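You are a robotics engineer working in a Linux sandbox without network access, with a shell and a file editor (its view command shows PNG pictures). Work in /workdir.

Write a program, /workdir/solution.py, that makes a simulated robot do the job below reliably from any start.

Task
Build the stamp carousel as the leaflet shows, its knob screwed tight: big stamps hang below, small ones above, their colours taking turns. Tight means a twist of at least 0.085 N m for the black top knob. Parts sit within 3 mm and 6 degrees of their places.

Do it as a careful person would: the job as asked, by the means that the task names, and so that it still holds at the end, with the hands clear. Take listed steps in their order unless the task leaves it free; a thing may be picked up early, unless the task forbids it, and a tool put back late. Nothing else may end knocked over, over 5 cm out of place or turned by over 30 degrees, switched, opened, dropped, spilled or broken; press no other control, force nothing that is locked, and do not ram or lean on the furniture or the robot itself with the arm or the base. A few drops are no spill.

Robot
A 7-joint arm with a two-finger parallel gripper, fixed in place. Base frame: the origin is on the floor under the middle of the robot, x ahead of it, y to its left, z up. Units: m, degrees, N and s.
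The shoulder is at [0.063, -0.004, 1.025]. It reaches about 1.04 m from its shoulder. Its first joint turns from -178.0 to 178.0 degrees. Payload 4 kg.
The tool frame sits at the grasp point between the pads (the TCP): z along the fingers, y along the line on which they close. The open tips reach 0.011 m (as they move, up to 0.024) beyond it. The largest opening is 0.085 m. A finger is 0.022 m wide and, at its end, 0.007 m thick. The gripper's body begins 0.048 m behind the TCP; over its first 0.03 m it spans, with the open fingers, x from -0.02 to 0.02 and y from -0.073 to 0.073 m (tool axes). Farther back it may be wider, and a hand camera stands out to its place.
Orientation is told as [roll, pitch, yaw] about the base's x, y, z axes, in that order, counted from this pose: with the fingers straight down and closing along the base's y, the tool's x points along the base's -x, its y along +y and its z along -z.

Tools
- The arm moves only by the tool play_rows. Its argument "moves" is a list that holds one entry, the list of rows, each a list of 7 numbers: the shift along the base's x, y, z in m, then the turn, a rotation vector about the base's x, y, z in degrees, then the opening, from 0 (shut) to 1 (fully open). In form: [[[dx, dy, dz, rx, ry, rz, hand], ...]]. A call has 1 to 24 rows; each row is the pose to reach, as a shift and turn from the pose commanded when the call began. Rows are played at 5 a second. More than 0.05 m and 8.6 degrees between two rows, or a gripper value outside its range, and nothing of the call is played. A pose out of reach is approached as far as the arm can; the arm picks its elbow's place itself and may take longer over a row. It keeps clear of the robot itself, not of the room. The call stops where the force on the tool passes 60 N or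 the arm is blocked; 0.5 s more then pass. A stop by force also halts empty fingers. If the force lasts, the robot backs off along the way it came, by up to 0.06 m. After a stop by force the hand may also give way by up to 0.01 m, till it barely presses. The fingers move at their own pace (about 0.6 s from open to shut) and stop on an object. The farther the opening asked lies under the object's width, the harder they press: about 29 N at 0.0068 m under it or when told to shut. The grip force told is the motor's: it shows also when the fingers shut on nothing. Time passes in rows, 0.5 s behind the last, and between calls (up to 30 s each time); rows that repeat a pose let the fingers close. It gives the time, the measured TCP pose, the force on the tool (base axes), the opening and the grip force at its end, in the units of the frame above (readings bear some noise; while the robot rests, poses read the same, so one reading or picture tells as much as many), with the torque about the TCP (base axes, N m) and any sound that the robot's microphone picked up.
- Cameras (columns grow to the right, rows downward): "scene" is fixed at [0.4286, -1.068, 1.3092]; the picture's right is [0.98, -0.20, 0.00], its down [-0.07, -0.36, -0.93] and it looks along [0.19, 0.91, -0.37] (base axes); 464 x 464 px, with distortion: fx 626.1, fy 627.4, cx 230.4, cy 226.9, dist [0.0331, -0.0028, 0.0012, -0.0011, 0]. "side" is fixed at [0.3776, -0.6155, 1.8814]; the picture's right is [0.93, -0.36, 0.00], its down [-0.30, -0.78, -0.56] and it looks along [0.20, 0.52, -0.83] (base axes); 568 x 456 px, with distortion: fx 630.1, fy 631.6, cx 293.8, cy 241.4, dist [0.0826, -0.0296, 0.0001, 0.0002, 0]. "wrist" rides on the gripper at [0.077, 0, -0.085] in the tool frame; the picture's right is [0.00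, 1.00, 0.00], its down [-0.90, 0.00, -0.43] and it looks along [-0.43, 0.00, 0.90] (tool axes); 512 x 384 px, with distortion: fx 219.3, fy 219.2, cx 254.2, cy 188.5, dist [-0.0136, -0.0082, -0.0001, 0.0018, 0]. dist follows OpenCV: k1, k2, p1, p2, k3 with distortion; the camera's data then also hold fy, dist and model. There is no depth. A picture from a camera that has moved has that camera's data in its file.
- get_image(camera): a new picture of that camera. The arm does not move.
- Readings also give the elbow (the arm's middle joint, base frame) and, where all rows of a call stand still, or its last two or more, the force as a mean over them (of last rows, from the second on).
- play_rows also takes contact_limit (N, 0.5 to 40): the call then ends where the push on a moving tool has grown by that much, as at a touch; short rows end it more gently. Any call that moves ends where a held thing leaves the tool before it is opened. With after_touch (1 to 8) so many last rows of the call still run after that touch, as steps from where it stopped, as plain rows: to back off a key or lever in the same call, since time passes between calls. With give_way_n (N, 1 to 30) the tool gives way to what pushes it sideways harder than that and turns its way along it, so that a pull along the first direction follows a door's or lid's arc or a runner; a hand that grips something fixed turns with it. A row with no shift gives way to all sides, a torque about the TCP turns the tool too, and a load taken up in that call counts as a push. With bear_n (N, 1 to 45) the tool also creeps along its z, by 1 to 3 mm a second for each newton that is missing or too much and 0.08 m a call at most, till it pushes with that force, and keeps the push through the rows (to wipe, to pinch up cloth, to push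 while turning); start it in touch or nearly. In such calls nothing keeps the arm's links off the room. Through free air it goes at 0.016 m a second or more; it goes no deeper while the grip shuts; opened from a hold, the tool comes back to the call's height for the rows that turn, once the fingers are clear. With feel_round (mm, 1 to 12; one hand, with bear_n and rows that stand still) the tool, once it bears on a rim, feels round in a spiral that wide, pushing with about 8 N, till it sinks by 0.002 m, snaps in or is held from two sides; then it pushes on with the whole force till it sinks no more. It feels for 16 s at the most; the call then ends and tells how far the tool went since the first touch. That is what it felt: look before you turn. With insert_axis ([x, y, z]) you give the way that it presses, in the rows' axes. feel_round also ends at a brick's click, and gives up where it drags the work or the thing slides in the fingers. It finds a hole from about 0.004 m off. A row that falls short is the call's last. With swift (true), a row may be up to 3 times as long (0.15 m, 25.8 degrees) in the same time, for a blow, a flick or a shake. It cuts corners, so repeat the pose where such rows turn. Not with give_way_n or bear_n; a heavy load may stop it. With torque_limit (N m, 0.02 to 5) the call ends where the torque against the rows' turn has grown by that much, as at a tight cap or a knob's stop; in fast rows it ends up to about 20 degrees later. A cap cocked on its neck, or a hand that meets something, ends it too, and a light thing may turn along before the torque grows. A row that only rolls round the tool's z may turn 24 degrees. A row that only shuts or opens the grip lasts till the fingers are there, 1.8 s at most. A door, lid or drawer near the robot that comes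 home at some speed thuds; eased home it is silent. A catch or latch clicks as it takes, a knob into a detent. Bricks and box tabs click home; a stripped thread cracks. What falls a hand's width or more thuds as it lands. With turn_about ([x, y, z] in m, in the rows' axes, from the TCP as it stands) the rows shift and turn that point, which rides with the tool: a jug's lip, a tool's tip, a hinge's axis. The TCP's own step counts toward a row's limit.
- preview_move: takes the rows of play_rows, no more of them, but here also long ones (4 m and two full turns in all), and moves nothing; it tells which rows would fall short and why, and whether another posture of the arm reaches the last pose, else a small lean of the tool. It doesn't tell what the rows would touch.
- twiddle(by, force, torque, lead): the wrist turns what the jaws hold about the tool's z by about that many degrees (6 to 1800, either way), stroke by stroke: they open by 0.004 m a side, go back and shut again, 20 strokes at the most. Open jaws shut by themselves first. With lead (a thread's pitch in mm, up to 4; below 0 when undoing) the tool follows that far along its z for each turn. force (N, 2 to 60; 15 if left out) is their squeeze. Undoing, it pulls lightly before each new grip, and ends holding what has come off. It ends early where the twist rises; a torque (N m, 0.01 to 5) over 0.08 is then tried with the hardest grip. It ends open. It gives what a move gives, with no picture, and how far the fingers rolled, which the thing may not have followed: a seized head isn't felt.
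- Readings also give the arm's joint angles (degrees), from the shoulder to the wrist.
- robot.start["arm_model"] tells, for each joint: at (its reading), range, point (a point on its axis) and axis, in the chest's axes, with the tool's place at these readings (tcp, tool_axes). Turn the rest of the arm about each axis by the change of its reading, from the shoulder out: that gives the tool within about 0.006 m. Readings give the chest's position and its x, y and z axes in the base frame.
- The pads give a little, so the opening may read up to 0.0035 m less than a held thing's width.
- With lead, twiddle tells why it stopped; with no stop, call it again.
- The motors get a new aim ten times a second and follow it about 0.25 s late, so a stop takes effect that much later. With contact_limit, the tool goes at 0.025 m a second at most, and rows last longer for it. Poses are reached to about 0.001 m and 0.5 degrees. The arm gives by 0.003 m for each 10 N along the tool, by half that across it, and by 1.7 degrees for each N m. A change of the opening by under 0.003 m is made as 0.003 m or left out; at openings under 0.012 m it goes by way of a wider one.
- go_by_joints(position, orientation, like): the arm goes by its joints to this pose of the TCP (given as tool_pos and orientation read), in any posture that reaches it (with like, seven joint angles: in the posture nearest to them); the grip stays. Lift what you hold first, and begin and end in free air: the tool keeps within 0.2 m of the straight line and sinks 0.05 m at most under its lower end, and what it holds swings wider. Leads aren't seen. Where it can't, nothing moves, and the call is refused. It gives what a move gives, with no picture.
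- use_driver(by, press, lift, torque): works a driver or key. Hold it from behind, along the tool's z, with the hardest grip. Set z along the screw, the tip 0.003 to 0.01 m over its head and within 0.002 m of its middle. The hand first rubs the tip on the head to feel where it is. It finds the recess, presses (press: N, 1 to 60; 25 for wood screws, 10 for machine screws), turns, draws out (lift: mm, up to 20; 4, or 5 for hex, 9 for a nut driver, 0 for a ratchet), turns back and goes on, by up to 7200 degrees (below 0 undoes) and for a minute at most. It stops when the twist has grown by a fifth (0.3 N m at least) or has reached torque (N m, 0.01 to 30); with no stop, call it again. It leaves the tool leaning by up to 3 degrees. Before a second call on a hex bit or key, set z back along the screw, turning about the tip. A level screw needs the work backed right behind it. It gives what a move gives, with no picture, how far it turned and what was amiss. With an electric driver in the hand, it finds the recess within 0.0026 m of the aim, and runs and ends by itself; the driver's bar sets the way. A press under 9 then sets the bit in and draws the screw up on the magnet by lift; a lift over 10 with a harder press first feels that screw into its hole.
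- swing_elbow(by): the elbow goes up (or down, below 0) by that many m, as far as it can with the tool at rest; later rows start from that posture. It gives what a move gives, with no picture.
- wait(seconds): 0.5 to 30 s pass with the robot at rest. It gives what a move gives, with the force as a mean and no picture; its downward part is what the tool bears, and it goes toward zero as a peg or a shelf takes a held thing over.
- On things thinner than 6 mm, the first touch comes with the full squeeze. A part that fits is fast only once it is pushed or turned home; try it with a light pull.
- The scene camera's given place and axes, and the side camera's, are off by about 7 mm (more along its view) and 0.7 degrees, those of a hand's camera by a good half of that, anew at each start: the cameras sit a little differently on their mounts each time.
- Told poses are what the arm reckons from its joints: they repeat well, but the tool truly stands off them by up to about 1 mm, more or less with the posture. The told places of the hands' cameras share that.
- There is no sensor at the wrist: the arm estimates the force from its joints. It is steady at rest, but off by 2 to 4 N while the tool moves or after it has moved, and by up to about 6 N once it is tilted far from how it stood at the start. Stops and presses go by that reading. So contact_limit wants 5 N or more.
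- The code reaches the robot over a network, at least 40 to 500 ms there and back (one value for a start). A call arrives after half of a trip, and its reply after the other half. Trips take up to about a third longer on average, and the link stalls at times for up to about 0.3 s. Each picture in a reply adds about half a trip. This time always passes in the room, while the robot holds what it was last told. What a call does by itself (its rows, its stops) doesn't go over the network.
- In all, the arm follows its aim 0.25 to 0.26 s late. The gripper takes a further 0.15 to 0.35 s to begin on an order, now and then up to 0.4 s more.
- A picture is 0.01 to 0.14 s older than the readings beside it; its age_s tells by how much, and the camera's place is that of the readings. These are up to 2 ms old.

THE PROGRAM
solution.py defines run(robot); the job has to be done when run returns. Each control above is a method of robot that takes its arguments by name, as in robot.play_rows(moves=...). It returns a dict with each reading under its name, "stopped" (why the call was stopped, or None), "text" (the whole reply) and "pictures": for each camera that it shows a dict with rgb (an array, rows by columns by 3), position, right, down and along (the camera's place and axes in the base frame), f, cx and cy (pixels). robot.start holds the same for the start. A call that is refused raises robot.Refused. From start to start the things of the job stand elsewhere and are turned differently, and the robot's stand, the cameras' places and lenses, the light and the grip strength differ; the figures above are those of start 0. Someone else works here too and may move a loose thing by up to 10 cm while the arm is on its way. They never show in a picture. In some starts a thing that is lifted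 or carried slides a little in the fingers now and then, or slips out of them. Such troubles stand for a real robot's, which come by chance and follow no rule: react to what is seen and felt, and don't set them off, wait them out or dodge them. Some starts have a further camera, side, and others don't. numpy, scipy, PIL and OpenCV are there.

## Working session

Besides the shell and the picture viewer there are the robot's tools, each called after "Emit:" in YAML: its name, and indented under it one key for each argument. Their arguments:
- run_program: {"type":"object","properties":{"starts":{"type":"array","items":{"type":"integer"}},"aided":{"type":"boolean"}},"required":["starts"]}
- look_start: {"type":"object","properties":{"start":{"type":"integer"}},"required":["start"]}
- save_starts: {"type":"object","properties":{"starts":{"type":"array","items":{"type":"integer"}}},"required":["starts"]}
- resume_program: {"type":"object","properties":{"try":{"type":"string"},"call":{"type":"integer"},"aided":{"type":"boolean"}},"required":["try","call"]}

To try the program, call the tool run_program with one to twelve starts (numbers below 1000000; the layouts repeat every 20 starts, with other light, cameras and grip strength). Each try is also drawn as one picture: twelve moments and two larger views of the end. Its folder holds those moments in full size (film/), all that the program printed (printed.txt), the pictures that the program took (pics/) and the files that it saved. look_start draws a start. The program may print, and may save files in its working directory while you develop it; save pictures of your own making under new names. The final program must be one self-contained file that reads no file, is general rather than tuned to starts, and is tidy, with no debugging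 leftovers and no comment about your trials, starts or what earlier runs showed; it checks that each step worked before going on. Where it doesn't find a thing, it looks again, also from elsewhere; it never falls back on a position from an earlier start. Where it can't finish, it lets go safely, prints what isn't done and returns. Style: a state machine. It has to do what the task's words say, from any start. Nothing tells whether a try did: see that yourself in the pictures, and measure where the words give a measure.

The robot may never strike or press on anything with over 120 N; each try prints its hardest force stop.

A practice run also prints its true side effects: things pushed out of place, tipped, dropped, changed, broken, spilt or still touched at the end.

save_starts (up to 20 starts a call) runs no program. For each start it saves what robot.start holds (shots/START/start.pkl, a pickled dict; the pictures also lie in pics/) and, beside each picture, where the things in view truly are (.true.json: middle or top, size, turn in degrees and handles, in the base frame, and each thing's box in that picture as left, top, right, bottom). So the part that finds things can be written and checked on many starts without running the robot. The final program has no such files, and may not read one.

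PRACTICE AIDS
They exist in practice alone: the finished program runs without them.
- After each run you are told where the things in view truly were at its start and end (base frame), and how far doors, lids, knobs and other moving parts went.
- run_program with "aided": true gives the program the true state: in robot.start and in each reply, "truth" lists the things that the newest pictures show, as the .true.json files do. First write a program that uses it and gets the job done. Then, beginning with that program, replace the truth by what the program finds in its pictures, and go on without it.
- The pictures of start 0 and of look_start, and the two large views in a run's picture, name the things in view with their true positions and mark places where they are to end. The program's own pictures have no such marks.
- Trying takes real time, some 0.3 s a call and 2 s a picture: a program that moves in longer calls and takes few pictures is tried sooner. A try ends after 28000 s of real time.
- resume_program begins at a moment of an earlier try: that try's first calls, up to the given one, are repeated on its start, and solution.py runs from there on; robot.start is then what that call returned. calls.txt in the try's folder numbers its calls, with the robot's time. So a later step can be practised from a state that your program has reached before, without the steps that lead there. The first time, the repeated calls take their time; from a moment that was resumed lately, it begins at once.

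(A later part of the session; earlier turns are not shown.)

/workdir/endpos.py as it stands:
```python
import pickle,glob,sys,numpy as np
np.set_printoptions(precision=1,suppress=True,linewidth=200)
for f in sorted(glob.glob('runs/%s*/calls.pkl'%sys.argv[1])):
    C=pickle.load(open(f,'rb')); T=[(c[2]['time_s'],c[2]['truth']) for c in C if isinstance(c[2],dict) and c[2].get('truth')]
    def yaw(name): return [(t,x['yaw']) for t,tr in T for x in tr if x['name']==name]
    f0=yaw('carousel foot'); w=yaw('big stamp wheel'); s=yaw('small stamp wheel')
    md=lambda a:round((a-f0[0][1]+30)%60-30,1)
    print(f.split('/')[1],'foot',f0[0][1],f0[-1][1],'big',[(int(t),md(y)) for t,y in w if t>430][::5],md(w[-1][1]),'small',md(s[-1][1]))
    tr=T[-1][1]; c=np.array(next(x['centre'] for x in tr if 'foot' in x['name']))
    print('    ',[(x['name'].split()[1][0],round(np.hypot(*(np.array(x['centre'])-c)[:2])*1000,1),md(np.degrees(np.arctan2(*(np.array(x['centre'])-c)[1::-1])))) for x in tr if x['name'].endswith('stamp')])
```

```bash
cd /workdir && cat src/p7_job.py
```

```text
# --------------------------------------------------------------------------------- job

# Aims from which the hand looks for the foot.
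LOOKOUTS = ((0.55, 0.02, 1.05, 0, 25), (0.5, 0.25, 1.1, 0, 30), (0.5, -0.25, 1.1, 0, 30),
            (0.65, 0.0, 1.15, 0, 35))
# Aims from the foot: those that calibrate the camera, and those that show the loose parts.
CALIBRATION_ROUND = ((-0.13, 0, 0.19, 0, 25), (-0.10, 0.17, 0.14, -60, 40),
                     (-0.13, 0.07, 0.14, -45, 0), (-0.12, 0, 0.13, 0, 55),
                     (-0.13, -0.07, 0.14, 45, 0), (-0.10, -0.17, 0.14, 60, 40))
SURVEY_ROUND = ((-0.14, 0, 0.28, 0, 25), (-0.13, -0.16, 0.24, 0, 25), (-0.13, 0.17, 0.24, 0, 25))
WIDER_ROUND = ((-0.10, 0.33, 0.24, 0, 25), (0, 0.17, 0.24, -50, 35), (-0.2, 0, 0.24, 0, 15),
               (0, -0.17, 0.24, 20, 35), (-0.10, -0.30, 0.24, 0, 25))

CARRY_HEIGHT = 70 * MM      # over the board: clear of the tallest loose part
SLIDE = 14 * MM             # so far a part may slide down in the fingers and still be held
TIGHT = 0.17                # N m, twice what is asked, as the readings are rough
DEEPEST = ROD_TOP - 60 * MM  # an upright hand brings a part no lower, or the rod meets its palm
PATIENCE = 14               # setbacks in a row


class State(Enum):
    START = auto()          # find the foot, calibrate, find the parts
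    CHOOSE = auto()         # decide which part to take
    GRASP = auto()
    THREAD = auto()         # sleeves, washers and wheels go over the rod
    HANG = auto()           # a stamp goes into a fork ...
    PARK = auto()           # ... turns the wheel on, and is let down
    REGRIP = auto()         # a stamp that already hangs is taken, to turn the wheel on
    MOUNT = auto()          # the knob is started on the rod's thread ...
    SCREW = auto()          # ... is run down ...
    TIGHTEN = auto()        # ... and made tight
    CHECK = auto()          # look whether the part is in its place
    PUT_DOWN = auto()       # set the held part where it can be taken better
    RECOVER = auto()        # get the hand free after a setback
    UNWIND = auto()         # the same, and get the joints away from their ends
    SURVEY = auto()         # find everything anew
    FINISH = auto()
    GIVE_UP = auto()
    DONE = auto()


PLACING = {"sleeve": State.THREAD, "washer": State.THREAD, "wheel": State.THREAD,
           "stamp": State.HANG, "knob": State.MOUNT}


class Builder:
    """The state machine. Each state is a method that returns the next state."""

    def __init__(self, robot):
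        self.robot, self.arm = robot, Arm(robot)
        self.bench = None
        self.tint = None            # the board's colour in the camera
        self.target = None          # the part that is to be taken
        self.held = None            # the part in the hand, posed in the tool frame
        self.hold = None            # how it is held
        self.setbacks = 0           # since a part last went into its place

    def run(self):
        state = State.START
        while state is not State.DONE:
            try:
                state = getattr(self, state.name.lower())()
            except (Setback, self.robot.Refused) as trouble:
                state = self.after(trouble, state)

    def after(self, trouble, state):
        """The state that follows a trouble."""
        print(f"Setback in {state.name}: {trouble}")
        self.setbacks += 1
        if self.arm.held_width is None:
            self.held = None
        if self.setbacks > PATIENCE or state is State.FINISH:
            return State.GIVE_UP
        if not self.bench:
            return State.START
        return State.UNWIND if isinstance(trouble, OutOfReach) else State.RECOVER

    # ---- seeing

    def look(self):
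        return View(self.robot.get_image(camera="wrist")["pictures"]["wrist"], self.arm, self.tint)

    def look_round(self, bench, aims):
        views = []
        for aim in aims:
            opening = None if self.held else FULL_OPENING
            self.travel(self.free_above(shifted(np.array(aim, float), bench.rod), opening, bench), opening, bench)
            view = self.look()
            views.append(view.behind(carry(view.tool, self.held.bulk())) if self.held else view)
        return views

    def inspect_rod(self):
        """The part that is due, if a close look shows it on the rod; or None."""
        bench, step = self.bench, self.bench.step
        aim = aim_at(bench.rod + UP * (step.seat + bench.kind.grip_height), UP * 70 * MM, 0, max(step.tilt, 20))
        self.travel(self.free_above(aim))
        return bench.on_rod([self.look()])

    def look_at_work(self):
        """Measures how the part sits in the hand, and tracks the carousel."""
        view = self.look()
        part = seen_in_hand(view, Part(self.held.kind, view.tool @ self.held.pose))
        self.held.pose = np.linalg.inv(view.tool) @ part.pose
        return self.bench.track(view.behind(part.bulk()))

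    # ---- moving

    def free_air(self, opening, bench):
        """A test for aims: whether the hand, with what it holds, is well clear of everything."""
        widths = {round(width / MM) for width in (self.arm.width, opening) if width is not None}
        bulk = np.concatenate([hand_points(width) for width in widths] + ([self.held.bulk()] if self.held else []))
        obstacles = bench.obstacles()

        def is_free(aim):
            points = carry(pose_of(aim), bulk)
            return (points[:, 2].min() > bench.board + CARRY_HEIGHT and not self.arm.is_cramped(aim)
                    and clearance(points, obstacles) > ROOMY)
        return is_free

    def free_above(self, aim, opening=None, bench=None):
        """The lowest aim in free air, at or over the given one."""
        is_free = self.free_air(opening, bench or self.bench)
        while not is_free(aim):
            aim = self.arm.drawn_in(shifted(aim, 5 * MM * UP))
        return aim

    def travel(self, aim, opening=None, bench=None):
        """Goes up, across and down to an aim, no higher than it takes to clear everything."""
        if self.arm.is_flipped and not self.held:
            self.untwist(bench)
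        is_free = self.free_air(opening, bench or self.bench)
        for height in itertools.count(max(self.arm.aim[2], aim[2]), 10 * MM):
            ends = (shifted(low, UP * (height - low[2])) for low in (self.arm.aim, aim))
            path = [self.arm.drawn_in(corner) for corner in crossing(*ends)]
            if all(is_free(on_way) for on_way in path[:1] + in_steps(path, 15 * MM)):
                break
        step = (20 if self.held else 40) * MM
        if height > self.arm.aim[2] + MM:
            self.arm.move(path[0], step=step)
        if opening is not None:
            self.arm.opening = opening
        self.arm.move(*path[1:], path[-1], aim, aim, step=step)

    def untwist(self, bench=None):
        """Brings the arm into its easiest posture, if the robot finds a way there."""
        self.arm.settle(self.free_above(self.arm.aim, None, bench))
        with suppress(self.robot.Refused):
            self.arm.swing(np.array(LOOKOUTS[0], float))

    def back_off(self, distance):
        self.arm.settle(self.arm.drawn_in(shifted(self.arm.aim, -distance * self.arm.pose[:3, 2])))

    # ---- holding

    def take(self, part, grasp, spare=SPARE):
        """Brings the open hand round a part and grips it."""
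        _, hold, aim, entry, _ = grasp
        self.travel(entry, hold.width + spare)
        if self.arm.feel(aim) or np.linalg.norm(self.arm.aim[:3] - aim[:3]) < 2.5 * MM:
            self.arm.settle(aim)
            if self.arm.grip(hold.width):
                self.held, self.hold = between_pads(part, self.arm.pose, hold), hold
                return
            self.arm.open(hold.width + spare)
        self.arm.settle(entry)
        raise Setback(f"the fingers did not get hold of the {part.kind.name}")

    def let_go(self):
        self.held = None
        self.arm.open(self.hold.width + 11 * MM)

    def can_place(self):
        return self.hold.use is Use.PLACE and self.held.kind is self.bench.kind

    def holding_at(self, point, heading=0.0, height=0.0):
        """The aim that holds the part upright, with that height of its axis at `point`."""
        return aim_at(point, self.held.point(height), heading, upright_tilt(self.held))

    def held_height(self):
        """Height of the held part's underside over the board."""
        return carry(self.arm.pose, self.held.position)[2] - self.bench.board

    def bring_over_rod(self, heading=0.0):
        """Carries the part to just over the rod's tip, with a look at both on the way."""
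        if self.held.kind.rim:      # near the rod, a wheel would hide the carousel
            self.travel(self.free_above(self.arm.aim))
            self.look_at_work()
        short = level(heading) * max(30 * MM, upright_tilt(self.held) * 1.8 * MM)
        self.travel(self.holding_at(self.bench.rod - short + UP * (ROD_TOP + SLIDE + 4 * MM), heading))
        self.look_at_work()
        over = self.holding_at(self.bench.rod + UP * (ROD_TOP + SLIDE), heading)
        self.arm.move(shifted(over, 4 * MM * UP))
        self.arm.settle(over)

    def lower_to(self, height, step):
        """Lowers the part's underside to a height. Tells whether it got there untouched."""
        drop = self.held_height() - height
        return drop < 0.5 * MM or self.arm.feel(shifted(self.arm.aim, -drop * UP), step=step)

    def work_down(self, seat):
        """Lowers the part along the rod till it bears on its seat, or as far as the hand can go.
        Where it catches, it is felt round."""
        near = max(seat + SLIDE, DEEPEST if self.hold.tilt == 0 else 0)
        for _ in range(5):
            if self.lower_to(ROD_SHOULDER - 5 * MM, 2 * MM) and self.lower_to(near, 10 * MM):
                if near == seat + SLIDE and self.lower_to(seat - 10 * MM, 2 * MM):
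                    raise Setback("the part found no seat")
                return
            if self.held_height() > near:
                self.arm.feel_round()
            if self.held_height() < near:
                return
        if self.held_height() > ROD_SHOULDER - 3 * MM:
            raise Setback("the part does not go over the rod's tip")

    # ---- states

    def start(self):
        self.arm.opening = FULL_OPENING
        for lookout in LOOKOUTS:
            self.arm.swing(np.array(lookout, float))
            view = self.look()
            foot = find_foot(view)
            if foot:
                break
        else:
            raise Setback("the foot is nowhere to be seen")
        self.tint = view.tint
        views = [view] + self.look_round(Bench(foot), CALIBRATION_ROUND)
        mount = calibrate(views, [foot]).mount
        marks = [part for kind in (BIG_WHEEL, SMALL_WHEEL)
                 for part in surest(search(views, kind, standing_guesses, foot.position[2]))[:1]]
        self.arm.calibration = calibrate(views, [foot] + marks, mount)
        self.bench = Bench(foot)
        self.bench.take_stock(views)
        self.bench.map_board()
        return State.CHOOSE

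    def choose(self):
        bench = self.bench
        if bench.done == len(STEPS):
            return State.FINISH
        if bench.kind.family == "stamp":
            bench.fork = round((ENTRY + 15 - bench.wheel.yaw) / 60) % 6
            if bench.forks[bench.fork]:
                return State.REGRIP
        merits = {}
        for part in bench.loose:
            in_way = bench.is_in_way(part) and self.setbacks < PATIENCE / 2
            grasp = (in_way or part.kind is bench.kind) and plan_grasp(self.arm, bench, part)
            if grasp:
                merits[part] = (in_way, part.support > GOOD, part.upright,
                                grasp.merit - 0.005 * apart(part.position, bench.rod))
        self.target = max(merits, key=merits.get) if merits else next(
            (part for part in bench.neighbours() if plan_grasp(self.arm, bench, part)), None)
        if not self.target:
            raise Setback(f"no {bench.kind.name} is to be seen within reach")
        return State.GRASP

    def grasp(self):
        bench, part = self.bench, self.target
        grasp = plan_grasp(self.arm, bench, part)
        opening = grasp.hold.width + SPARE
        self.travel(self.free_above(viewpoint(grasp.aim), opening), opening)
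        view = self.look()
        seen = fit(part, [bench.beside_carousel(view, part.kind)], table_freedom(part))
        if seen.in_view < 10 and bench.from_rod(part) < BIG_WHEEL.radius:       # the wheels hide it
            seen = part
        if seen.support < FAIR or apart(seen.position, part.position) > 8 * MM:
            raise Setback(f"the {part.kind.name} is not where it was")
        on_head = part.kind is KNOB and seen.upright and shows_hole(view, seen)
        part.pose = (upturned(seen) if on_head else seen).pose
        bench.notice_strays(view, part.position)
        grasp = plan_grasp(self.arm, bench, part)
        if not grasp:
            raise Setback(f"there is no room to take the {part.kind.name}")
        self.take(part, grasp)
        bench.loose.remove(part)
        self.arm.move(grasp.way_out, step=10 * MM)
        return PLACING[part.kind.family] if self.can_place() else State.PUT_DOWN

    def thread(self):
        kind, seat, heading = self.held.kind, self.bench.step.seat, 0.0
        if kind.rim:
            yaw = bearing((hand_rotation(0, self.arm.aim[4]) @ self.held.pose[:3, :3])[:, 0])
            heading = wrap(ENTRY + self.bench.yaw - yaw, 60)
        self.bring_over_rod(heading)
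        try:
            self.work_down(seat)
        except Slipped:
            if self.held_height() > ROD_SHOULDER:
                raise
            self.arm.open(kind.grip_width + SPARE)      # it has run down the rod by itself
            self.lower_to(max(seat + 3 * MM, DEEPEST), 10 * MM)
        self.let_go()
        self.back_off(55 * MM)
        return State.CHECK

    def hang(self):
        bench, kind = self.bench, self.held.kind
        wheel = bench.wheel.kind

        def neck_at(radius):
            return self.holding_at(bench.fork_point(radius), height=kind.sink - 11 * MM)

        outside = neck_at(BIG_WHEEL.radius + 45 * MM)       # the stamp stays low, and off the wheels
        self.travel(self.free_above(shifted(outside, UP * (self.arm.aim[2] - outside[2]))))
        self.travel(neck_at(wheel.radius + kind.radius + 5 * MM))
        if not self.look_at_work():
            raise Setback("the wheel is not in view")
        mouth = neck_at(wheel.radius + 7 * MM)
        self.arm.settle(mouth)
        if not self.arm.feel(neck_at(wheel.seat), force=6):
            self.arm.settle(neck_at(wheel.radius + kind.radius + 5 * MM))
            raise Setback("the stamp did not go into its fork")
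        return State.PARK

    def park(self):
        bench, kind, wheel = self.bench, self.held.kind, self.bench.wheel
        now, end = (wheel.yaw + 60 * bench.fork) % 360, PARKED + bench.yaw

        def over_seat(angle, lift):
            seat = wheel.point(PLATE) + (wheel.kind.seat + 0.5 * MM) * level(angle)
            return self.holding_at(seat, height=kind.sink - lift)

        angles = np.linspace(now, end, int(abs(end - now) / 4) + 2)[1:]
        if not self.arm.feel(*(over_seat(angle, 10 * MM) for angle in angles), force=9):
            raise Setback("the wheel does not turn")
        bench.wheel = standing(wheel.kind, wheel.position, wheel.yaw + end - now)
        self.arm.feel(over_seat(end, 3.5 * MM), over_seat(end, 3.5 * MM), force=5, step=2.5 * MM)
        self.let_go()
        self.back_off(30 * MM)
        return State.CHECK

    def regrip(self):
        bench, kind = self.bench, self.bench.forks[self.bench.fork]

        def aim_for(stamp):
            return aim_at(stamp.point(kind.grip_height), np.array(bench.step.grip_point) * MM, 0, bench.step.tilt)

        stamp = standing(kind, bench.fork_point(bench.wheel.kind.seat) - UP * kind.sink)
        self.travel(self.free_above(viewpoint(aim_for(stamp))), kind.grip_width + 11 * MM)
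        view = self.look()
        bench.track(view)
        stamp = bench.hung_stamp([view], kind, bench.fork)
        if not stamp:
            raise Setback("the stamp is not in its fork")
        aim, hold = aim_for(stamp), Hold(Use.PLACE, kind.grip_height, kind.grip_width, 0, bench.step.tilt)
        self.take(stamp, Grasp(0, hold, aim, entry_over(aim, kind), aim), 11 * MM)
        self.arm.settle(shifted(self.arm.aim, 9 * MM * UP))
        return State.PARK

    def mount(self):
        self.bring_over_rod()
        wound_back = self.arm.aim[3] + 140 - self.arm.roll
        self.arm.settle(self.holding_at(self.bench.rod + UP * (ROD_TOP + SLIDE), wound_back))
        if self.arm.feel(shifted(self.arm.aim, -(SLIDE + 10 * MM) * UP), force=5, step=1.5 * MM):
            raise Setback("the knob missed the rod")
        self.arm.feel_round()
        for roll in (0, -140):
            self.arm.press_and_roll(roll)
        seated = self.arm.aim
        self.arm.move(seated)
        self.arm.feel(shifted(seated, 7 * MM * UP), force=5, step=1.5 * MM)     # a light pull
        if self.arm.pose[2, 3] > seated[2] + 3 * MM:
            raise Setback("the knob has not caught the thread")
        self.arm.move(seated)
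        return State.SCREW

    def screw(self):
        self.held = None
        for _ in range(5):
            stopped = self.arm.twiddle(by=900, force=15, torque=0.12, lead=1.0)
            if self.arm.width < KNOB.grip_width:
                raise Setback("the knob is not on the rod")
            self.arm.settle(np.array([*self.bench.rod[:2], *self.arm.aim[2:4], 0]))
            if stopped:
                return State.TIGHTEN
        raise Setback("the knob does not run down")

    def tighten(self):
        """Turns the knob on by single degrees, till the wrist feels that it is tight."""
        def twist():
            self.arm.move(self.arm.aim - (0, 0, 0, 1, 0))
            return self.arm.reading["torque"][2]

        self.arm.settle(self.arm.aim - (0, 0, 0, min(self.arm.roll, 0), 0))
        idle = np.mean([twist() for _ in range(6)])
        if not self.arm.grip(KNOB.grip_width):
            raise Setback("the knob is not on the rod")
        twists = [twist() for _ in range(3)]
        while np.mean(twists[-3:]) - idle < TIGHT:
            if len(twists) > 25:
                raise Setback("the knob does not come tight")
            twists.append(twist())
        self.arm.open(KNOB.grip_width + SPARE)
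        self.back_off(45 * MM)
        return State.CHECK

    def check(self):
        bench, kind, view = self.bench, self.bench.kind, self.look()
        if not kind.rim:
            bench.track(view)
        if kind.family == "stamp":
            stamp = bench.hung_stamp([view], kind, bench.fork)
            if not stamp:
                raise Setback("the stamp is not in its fork")
            known, bench.forks[bench.fork] = bench.forks[bench.fork], kind
            seat = bench.fork_point(bench.wheel.kind.seat) - UP * kind.sink
            if not known and np.linalg.norm(stamp.position - seat) > 2.6 * MM:
                return State.REGRIP
            if all(bench.forks) and kind is bench.step.kinds[1]:
                bench.finish_step()
            elif known:
                self.setbacks += 1
                return State.CHOOSE
        else:
            part = bench.on_rod([view])
            if not bench.is_seated(part):
                raise Setback(f"the {kind.name} is not in its place")
            bench.finish_step(part)
        self.setbacks = 0
        return State.CHOOSE

    def put_down(self):
        self.set_down()
        self.setbacks += 1
        return State.CHOOSE if self.setbacks <= PATIENCE else State.GIVE_UP

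    def set_down(self):
        aim = plan_putting_down(self.arm, self.bench, self.held, self.hold)
        if aim is None:
            raise Setback(f"there is no room to put the {self.held.kind.name} down")
        self.travel(shifted(aim, 15 * MM * UP))
        self.arm.feel(shifted(aim, -6 * MM * UP), force=5, step=1.5 * MM)
        part = at_rest(Part(self.held.kind, pose_of(aim) @ self.held.pose), self.bench.board)
        self.let_go()
        self.arm.settle(shifted(aim, 30 * MM * UP))
        self.bench.loose.append(part)

    def free_hand(self):
        """Leaves a stamp in the fork that it is in, and rises into free air."""
        bench = self.bench
        if not self.held:
            self.arm.open(max(self.arm.width, KNOB.grip_width + 8 * MM))
        elif self.held.kind.family == "stamp" and bench.wheel and self.held_height() < bench.step.seat + 20 * MM:
            if apart(carry(self.arm.pose, self.held.position), bench.rod) < bench.wheel.kind.radius:
                self.let_go()
        self.arm.settle(self.free_above(self.arm.aim))

    def recover(self):
        self.free_hand()
        return State.SURVEY

    def unwind(self):
        self.arm.retrace()
        self.free_hand()
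        if self.held:       # the wrist is turned back only with an empty hand
            self.hold = self.hold._replace(use=Use.SHIFT)
            return State.PUT_DOWN
        self.untwist()
        return State.SURVEY

    def survey(self):
        bench = self.bench
        views = self.look_round(bench, SURVEY_ROUND)
        if not bench.wheel:
            for foot in surest(search(views, FOOT, standing_guesses, bench.board))[:1]:
                bench.rod = foot.position
        elif bench.kind.family == "stamp":
            bench.recount_forks(views)
        bench.take_stock(views)
        if self.held:
            return PLACING[bench.kind.family] if self.can_place() and self.setbacks % 2 else State.PUT_DOWN
        if bench.shortage() > 0:
            part = bench.kind.family != "stamp" and self.inspect_rod()
            if part and part.kind is KNOB:
                grip_point = np.array(bench.step.grip_point) * MM
                aim = aim_at(np.append(bench.rod[:2], part.point(KNOB.grip_height)[2]), grip_point, -90, 0)
                self.travel(aim, KNOB.grip_width + SPARE)
                return State.SCREW
            if part and bench.is_seated(part):
                bench.finish_step(part)
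                return State.CHOOSE
        for more in (CALIBRATION_ROUND, WIDER_ROUND):       # the first sees under the wheels
            if bench.shortage() > 0:
                views += self.look_round(bench, more)
                bench.take_stock(views)
        return State.CHOOSE

    def finish(self):
        self.travel(shifted(np.array(SURVEY_ROUND[0], float), self.bench.rod))
        print("The carousel is built, and its knob is tight.")
        return State.DONE

    def give_up(self):
        """Sets down what the hand holds, gets clear, and tells what is left."""
        if self.bench:
            with suppress(Setback, self.robot.Refused):
                self.free_hand()
                if self.held:
                    self.set_down()
            with suppress(Setback, self.robot.Refused):
                if self.held:
                    self.lower_to(0, 5 * MM)
                    self.let_go()
                self.arm.settle(self.free_above(self.arm.aim))
        left = STEPS[self.bench.done:] if self.bench else STEPS
        print("Not done:", ", ".join(step.name for step in left) or "moving the hand away")
        return State.DONE


def run(robot):
    Builder(robot).run()
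```

```bash
cd /workdir && sed -i "s/c\[2\]\['time_s'\]/c[2].get('time_s',0)/" endpos.py && python endpos.py 036; cat src/p5_bench.py
```

```text
036_start0 foot -89.0 -87.0 big [(431, -1.0), (443, -1.0), (454, -1.0), (461, -1.0), (472, -1.0), (482, -1.0), (492, -1.0), (501, -1.0), (512, 0.0), (522, 0.0), (529, 0.0), (540, 0.0), (550, 0.0), (560, 0.0), (570, 0.0), (581, 0.0), (592, 0.0), (598, 0.0), (610, 0.0), (622, 1.0), (630, 1.0), (641, 1.0), (652, 1.0), (664, 1.0), (673, 1.0), (685, 1.0), (717, 2.0), (852, 3.0), (894, 3.0), (898, 3.0), (904, 3.0)] 3.0 small 1.0
     [('r', np.float64(57.2), np.float64(2.0)), ('b', np.float64(57.1), np.float64(3.0)), ('r', np.float64(59.1), np.float64(3.0)), ('b', np.float64(58.6), np.float64(3.7)), ('r', np.float64(57.2), np.float64(4.0)), ('b', np.float64(57.4), np.float64(4.1)), ('g', np.float64(39.8), np.float64(0.5)), ('y', np.float64(40.0), np.float64(0.4)), ('g', np.float64(40.8), np.float64(-0.0))]
036_start33 foot -88.0 -88.0 big [(431, -2.0), (441, -2.0), (451, -2.0), (458, -2.0), (468, -2.0), (477, -1.0), (487, -1.0), (496, -1.0), (506, -1.0), (515, -1.0), (522, -1.0), (533, -1.0), (544, -1.0), (551, -1.0), (562, -1.0), (571, 0.0), (581, 0.0), (590, 0.0), (601, 0.0), (611, 0.0), (617, 0.0), (628, 0.0), (638, 1.0), (649, 1.0), (661, 1.0), (672, 1.0), (701, 2.0), (837, 2.0), (878, 2.0), (883, 2.0), (888, 2.0)] 2.0 small 0.0
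     [('r', np.float64(56.4), np.float64(0.5)), ('b', np.float64(56.1), np.float64(1.1)), ('r', np.float64(57.7), np.float64(1.7)), ('b', np.float64(57.7), np.float64(2.3)), ('r', np.float64(57.2), np.float64(3.0)), ('b', np.float64(56.9), np.float64(2.2)), ('g', np.float64(38.9), np.float64(-1.2)), ('y', np.float64(40.0), np.float64(0.9)), ('g', np.float64(40.5), np.float64(0.9))]
036_start38 foot -88.0 -88.0 big [(431, -1.0), (442, -1.0), (449, -1.0), (459, -1.0), (469, -1.0), (479, -1.0), (488, -1.0), (499, -1.0), (509, -1.0), (515, -1.0), (526, -1.0), (538, 0.0), (545, 0.0), (557, 0.0), (567, 0.0), (577, 0.0), (586, 0.0), (598, 1.0), (608, 1.0), (615, 1.0), (627, 1.0), (637, 1.0), (647, 1.0), (657, 1.0), (668, 2.0), (680, 2.0), (688, 2.0), (699, 2.0), (734, 2.0), (798, 2.0), (912, 2.0), (916, 2.0), (923, 2.0), (930, 2.0)] 2.0 small -1.0
     [('r', np.float64(56.8), np.float64(1.9)), ('b', np.float64(58.1), np.float64(1.9)), ('r', np.float64(56.9), np.float64(2.2)), ('b', np.float64(56.8), np.float64(1.9)), ('r', np.float64(57.1), np.float64(2.0)), ('b', np.float64(58.2), np.float64(2.5)), ('g', np.float64(39.8), np.float64(-0.5)), ('y', np.float64(40.0), np.float64(-2.0)), ('g', np.float64(40.0), np.float64(-0.3))]
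036_start46 foot -88.0 -88.0 big [(431, -1.0), (441, -1.0), (448, -1.0), (458, -1.0), (467, -1.0), (477, -1.0), (485, -1.0), (496, 0.0), (505, 0.0), (512, 0.0), (523, 0.0), (532, 0.0), (542, 0.0), (551, 0.0), (561, 0.0), (571, 0.0), (577, 0.0), (589, 0.0), (600, 1.0), (607, 1.0), (618, 1.0), (627, 2.0), (639, 2.0), (648, 2.0), (660, 2.0), (692, 2.0), (826, 2.0), (867, 2.0), (871, 2.0), (877, 2.0), (881, 2.0)] 2.0 small 0.0
     [('r', np.float64(58.1), np.float64(1.4)), ('b', np.float64(58.1), np.float64(1.9)), ('r', np.float64(58.2), np.float64(2.5)), ('b', np.float64(57.7), np.float64(2.3)), ('r', np.float64(57.2), np.float64(3.0)), ('b', np.float64(57.7), np.float64(1.7)), ('g', np.float64(39.8), np.float64(-0.5)), ('y', np.float64(40.0), np.float64(-0.6)), ('g', np.float64(40.5), np.float64(0.9))]
036_start47 foot -89.0 -88.0 big [(430, -1.0), (442, -1.0), (449, -1.0), (460, -1.0), (470, -1.0), (480, -1.0), (489, -1.0), (500, -1.0), (510, -1.0), (517, -1.0), (528, -1.0), (538, 0.0), (549, 0.0), (559, 0.0), (570, 0.0), (580, 0.0), (587, 0.0), (598, 0.0), (610, 1.0), (618, 1.0), (630, 1.0), (640, 1.0), (651, 1.0), (660, 1.0), (672, 2.0), (684, 2.0), (692, 2.0), (704, 2.0), (735, 3.0), (804, 3.0), (917, 2.0), (921, 2.0), (928, 2.0), (932, 2.0), (940, 2.0)] 2.0 small -1.0
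     [('r', np.float64(57.7), np.float64(1.1)), ('b', np.float64(57.1), np.float64(2.0)), ('r', np.float64(57.7), np.float64(2.7)), ('b', np.float64(56.8), np.float64(2.9)), ('r', np.float64(57.1), np.float64(3.0)), ('b', np.float64(57.7), np.float64(2.7)), ('g', np.float64(40.0), np.float64(-2.7)), ('y', np.float64(41.0), np.float64(-1.0)), ('g', np.float64(40.0), np.float64(0.7))]
036_start8 foot -88.0 -88.0 big [(430, -2.0), (439, -2.0), (449, -1.0), (458, -1.0), (467, -1.0), (477, -1.0), (485, -1.0), (492, -1.0), (502, -1.0), (512, -1.0), (519, -1.0), (530, -1.0), (539, 0.0), (548, 0.0), (557, 0.0), (568, 0.0), (577, 0.0), (583, 0.0), (594, 0.0), (603, 1.0), (613, 1.0), (623, 1.0), (633, 1.0), (644, 1.0), (651, 1.0), (661, 1.0), (695, 2.0), (760, 2.0), (873, 1.0), (876, 1.0), (881, 1.0), (886, 1.0)] 1.0 small -2.0
     [('r', np.float64(57.7), np.float64(0.1)), ('b', np.float64(58.1), np.float64(1.0)), ('r', np.float64(58.5), np.float64(1.1)), ('b', np.float64(57.7), np.float64(2.3)), ('r', np.float64(57.1), np.float64(2.0)), ('b', np.float64(57.7), np.float64(1.7)), ('g', np.float64(40.8), np.float64(-3.0)), ('y', np.float64(41.0), np.float64(-2.0)), ('g', np.float64(41.2), np.float64(-2.9))]


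# ------------------------------------------------------------------- what is on the bench

@dataclass(frozen=True)
class Step:
    """A step of the leaflet, and how its part is held."""
    name: str
    kinds: tuple            # stamps: the two colours that take turns
    seat: float             # height of the part's underside over the board, when in place
    tilt: float             # the lower a part goes, the more the hand leans to pass the rod
    grip_point: tuple       # where the part is between the pads, in mm in the tool frame
    out: float = 0.0        # how far from the rod its middle is, when in place


STEPS = (Step("the lower sleeve", (SLEEVE,), 16 * MM, 52, (0, 0, 12)),
         Step("the lower washer", (WASHER,), 72 * MM, 52, (-3, 0, 16)),
         Step("the big wheel", (BIG_WHEEL,), 75 * MM, 30, (0, 0, 16)),
         Step("the big stamps", (RED, BLUE), 37 * MM, 20, (-3, 0, 18), BIG_WHEEL.seat),
         Step("the upper sleeve", (SLEEVE,), 99 * MM, 38, (0, 0, 12)),
         Step("the upper washer", (WASHER,), 155 * MM, 20, (-3, 0, 18)),
         Step("the small wheel", (SMALL_WHEEL,), 158 * MM, 30, (0, 0, 16)),
         Step("the small stamps", (GREEN, YELLOW), 128 * MM, 20, (-3, 0, 18), SMALL_WHEEL.seat),
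         Step("the knob", (KNOB,), 183.5 * MM, 0, (0, 0, 16)))

# A stamp goes into the fork at the bearing ENTRY, and turns the wheel on to PARKED, which
# brings up the next fork.
ENTRY, PARKED = 150, 210
STRAY = 150 * MM        # farther from the board, things belong to the room


class Bench:
    """What is known of the carousel and of the parts round it."""

    def __init__(self, foot):
        self.rod = foot.position    # where the rod's axis meets the board
        self.yaw = 0.0              # of the board
        self.done = 0               # steps that are finished
        self.wheel = None           # the top wheel on the rod
        self.forks = []             # the kind of stamp in each of its forks, or None
        self.first_fork = 0         # one of the forks that take the first colour
        self.fork = 0               # the fork that is being worked on
        self.built = []             # the wheels on the rod, and the stamps in the lower one
        self.loose = []             # parts that lie about
        self.strays = []            # parts that have turned up since the last survey
        self.pegs = []              # columns: the pins that sleeves and washers wait on
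        self.places = []            # points that are surely on the board

    @property
    def board(self):
        """Height of the board's top."""
        return self.rod[2]

    @property
    def step(self):
        return STEPS[self.done]

    @property
    def kind(self):
        """The kind of part that is due."""
        return self.step.kinds[(self.fork - self.first_fork) % len(self.step.kinds)]

    def step_for(self, kind):
        return next(step for step in STEPS[self.done:] if kind in step.kinds)

    def still_due(self):
        """How many parts of each kind are not yet in place."""
        due = Counter()
        for step in STEPS[self.done:]:
            due.update({kind: 3 if kind.family == "stamp" else 1 for kind in step.kinds})
        return due - Counter(self.forks)

    def fork_point(self, radius, fork=None):
        """A point on the middle line of a fork, level with the top of the wheel's plate."""
        direction = level(60 * (self.fork if fork is None else fork))
        return carry(self.wheel.pose, radius * direction + UP * PLATE)

    def hanging(self):
        """The stamps in the top wheel."""
        return [standing(kind, self.fork_point(self.wheel.kind.seat, fork) - UP * kind.sink)
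                for fork, kind in enumerate(self.forks) if kind]

    # ---- room

    def carousel(self):
        """Columns round the carousel, as far as it is built."""
        rings = [(FOOT.radius, FOOT_RIM, 0), (25 * MM, FOOT.height, 0), (SLEEVE.radius, ROD_TOP, 0)]
        rings += [(step.out + step.kinds[0].radius, step.seat + step.kinds[0].height, step.seat - 4 * MM)
                  for step in STEPS[:self.done + (self.done == len(STEPS) - 1)]]
        return [Column(*self.rod[:2], radius, self.board + top, self.board + bottom)
                for radius, top, bottom in rings] + [
            stamp.columns()[0]._replace(bottom=stamp.position[2] - 3 * MM) for stamp in self.hanging()]

    def obstacles(self, but=None, beneath=False):
        """Columns round everything; these leave the room beneath the wheels only if asked."""
        parts = [part for part in self.loose + self.strays if part is not but]
        return self.pegs + [column for part in parts for column in part.columns()] + [
            column if beneath else column._replace(bottom=0.0) for column in self.carousel()]

    def from_rod(self, part):
        """How near a part comes to the rod's axis."""
        return min(apart(column, self.rod) - column.radius for column in part.columns())

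    def is_in_way(self, part):
        """Whether a part stands where the big stamps are brought in, or are going to hang."""
        is_tall = part.upright and part.kind.height > 40 * MM
        return self.from_rod(part) < (112 if is_tall else 85) * MM

    def is_on_foot(self, part):
        return self.from_rod(part) < FOOT.radius - 0.8 * min(part.kind.radius, 15 * MM)

    def from_board(self, part):
        """How far a part is from where the board surely is."""
        return min((apart(part.position, place) for place in self.places), default=0.0)

    def map_board(self):
        """Notes the board's bearing, its pegs and its extent, from how the parts are laid out."""
        wheels = [wrap(part.yaw - ENTRY, 60) for part in self.loose if part.kind.rim]
        self.yaw = float(np.clip(min(wheels, key=abs, default=0), -5, 5))
        self.pegs = [Column(*part.position[:2], 5 * MM, self.board + 15 * MM)
                     for part in self.loose if part.kind in (SLEEVE, WASHER)]
        points = np.array([self.rod[:2]] + [part.position[:2] for part in self.loose], np.float32)
        hull, (low, high) = cv2.convexHull(points), np.percentile(points, (0, 100), axis=0)
        self.places = [np.array([x, y, self.board]) for x in np.arange(low[0], high[0], 20 * MM)
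                       for y in np.arange(low[1], high[1], 20 * MM)
                       if cv2.pointPolygonTest(hull, (float(x), float(y)), True) > -5 * MM]

    # ---- loose parts

    def beside_carousel(self, view, kind):
        """A picture in which to look for a kind of part: without the carousel, but for what
        shows of its foot if the part stands out from it."""
        parts = self.built + self.hanging()
        wheels = view.covered_by(*(part.bulk() for part in parts if part.kind.rim))
        view = view.behind(self.rod + lathe((0, 10), (ROD_TOP / MM, 5)),
                           *(part.bulk() for part in parts if not part.kind.rim))
        view.ground = view.covered_by(standing(FOOT, self.rod).bulk())
        return view.without(wheels | view.ground if kind.colour == "black" else
                            wheels & view.mask("grey") if kind.family == "stamp" else wheels)

    def find(self, views, kind, count):
        """Up to so many loose parts of a kind: on the board, or else off it or on the foot."""
        views = [self.beside_carousel(view, kind) for view in views]
        floors = [(self.board + PEG,)] * (kind is WASHER) + [
            (self.board,), (self.board - BOARD, lambda part: self.from_board(part) > 25 * MM),
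            (self.board + FOOT_RIM, self.is_on_foot, propped_freedom)]
        postures = [standing_guesses] + [lying_guesses] * (not kind.rim and kind is not WASHER)
        found = []
        for floor, guesses in itertools.product(floors, postures):
            found = surest(found + [part for part in search(views, kind, guesses, *floor)
                                    if self.from_board(part) < STRAY])
            if kind is SLEEVE:      # behind the carousel, the leaflet's print looks like bores
                found = [part for part in found if part.lies or part.position[0] < self.rod[0] + 0.12]
            if sum(part.support > 0.85 for part in found) >= count:
                break
        return found[:count]

    def take_stock(self, views):
        self.loose = [part for kind, count in self.still_due().items() for part in self.find(views, kind, count)]
        self.strays = []

    def notice_strays(self, view, near):
        """Notes parts that a picture shows round a point, where none was known."""
        view = view.behind(*(part.bulk() for part in self.loose + self.strays))
        self.strays += [part for kind in self.still_due() for part in self.find([view], kind, 1)
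                        if part.support > GOOD and apart(part.position, near) < 0.15]

    def neighbours(self):
        """The parts that crowd one of the kind that is due, the nearest first."""
        due = [column for part in self.loose if part.kind is self.kind for column in part.columns()]
        gaps = {part: clearance(part.bulk() * (1, 1, 0), due, 40 * MM)
                for part in self.loose if due and part.kind is not self.kind}
        return sorted((part for part in gaps if gaps[part] < 40 * MM), key=gaps.get)

    def shortage(self):
        """How many parts of the kind that is due were not seen for sure."""
        return self.still_due()[self.kind] - sum(
            part.kind is self.kind and part.support > GOOD for part in self.loose)

    # ---- the carousel

    def fit_wheel(self, wheel, views):
        """A wheel on the rod, measured anew."""
        views = [view.without(np.max([view.mask(stamp.colour) for stamp in (RED, BLUE, GREEN, YELLOW)], axis=0))
                 for view in views]
        freedom = shifts(2 * MM, X, Y) + shifts(1 * MM, UP) + turns(2, X, Y) + SPINNING
        return fit(best_yaw(wheel, views[0]), views, freedom)

    def track(self, view):
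        """Measures the rod's place and the top wheel's pose. Tells whether they were in view."""
        seen = self.fit_wheel(self.wheel, [view]) if self.wheel else fit(standing(FOOT, self.rod), [view], ON_TABLE)
        if seen.in_view < 45:
            return False
        if seen.support < 0.25:
            raise Setback("the carousel is not where it was")
        if seen.support > 0.7:
            self.rod = self.rod + (seen.point(12 * MM) - self.rod) * (0.5, 0.5, 0)
        self.wheel = self.wheel and seen
        return True

    def hung_stamp(self, views, kind, fork):
        """The stamp of that kind in a fork, or None."""
        wheel = self.wheel.kind
        seen = max((fit(standing(kind, self.fork_point(radius, fork) - UP * kind.sink), views,
                        shifts(4 * MM, X, Y) + shifts(1 * MM, UP))
                    for radius in (wheel.seat, wheel.seat + 9 * MM)), key=lambda part: part.support)
        return seen if seen.support > FAIR else None

    def recount_forks(self, views):
        self.wheel = self.fit_wheel(self.wheel, views)
        for fork in range(6):
            self.forks[fork] = next((kind for kind in self.step.kinds if self.hung_stamp(views, kind, fork)), None)
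            if self.forks[fork]:
                self.first_fork = fork - self.step.kinds.index(self.forks[fork])

    def on_rod(self, views):
        """The part that is due, if the pictures show it on the rod near its seat; or None."""
        kind, seat = self.kind, self.step.seat
        place = standing(SLEEVE_RIM if kind is SLEEVE else kind, self.rod + UP * seat, ENTRY)
        if kind.rim:
            seen = self.fit_wheel(place, views)
        elif kind is KNOB:
            seen = fit(place, views, shifts(1 * MM, X, Y) + shifts(4 * MM, UP))
        else:
            rod = self.rod + lathe(((seat + kind.height) / MM, 3), (ROD_TOP / MM, 3))
            seen = fit(place, [view.behind(rod) for view in views], shifts(1 * MM, X, Y, UP), 3)
        return seen if seen.support > (0.4 if kind is SLEEVE else FAIR) else None

    def is_seated(self, part):
        return part is not None and abs(part.position[2] - self.board - self.step.seat) < 4 * MM

    def finish_step(self, part=None):
        if self.kind.rim:
            self.built += self.hanging() + [part]
            self.wheel, self.forks, self.first_fork = part, [None] * 6, 0
        self.done += 1
```

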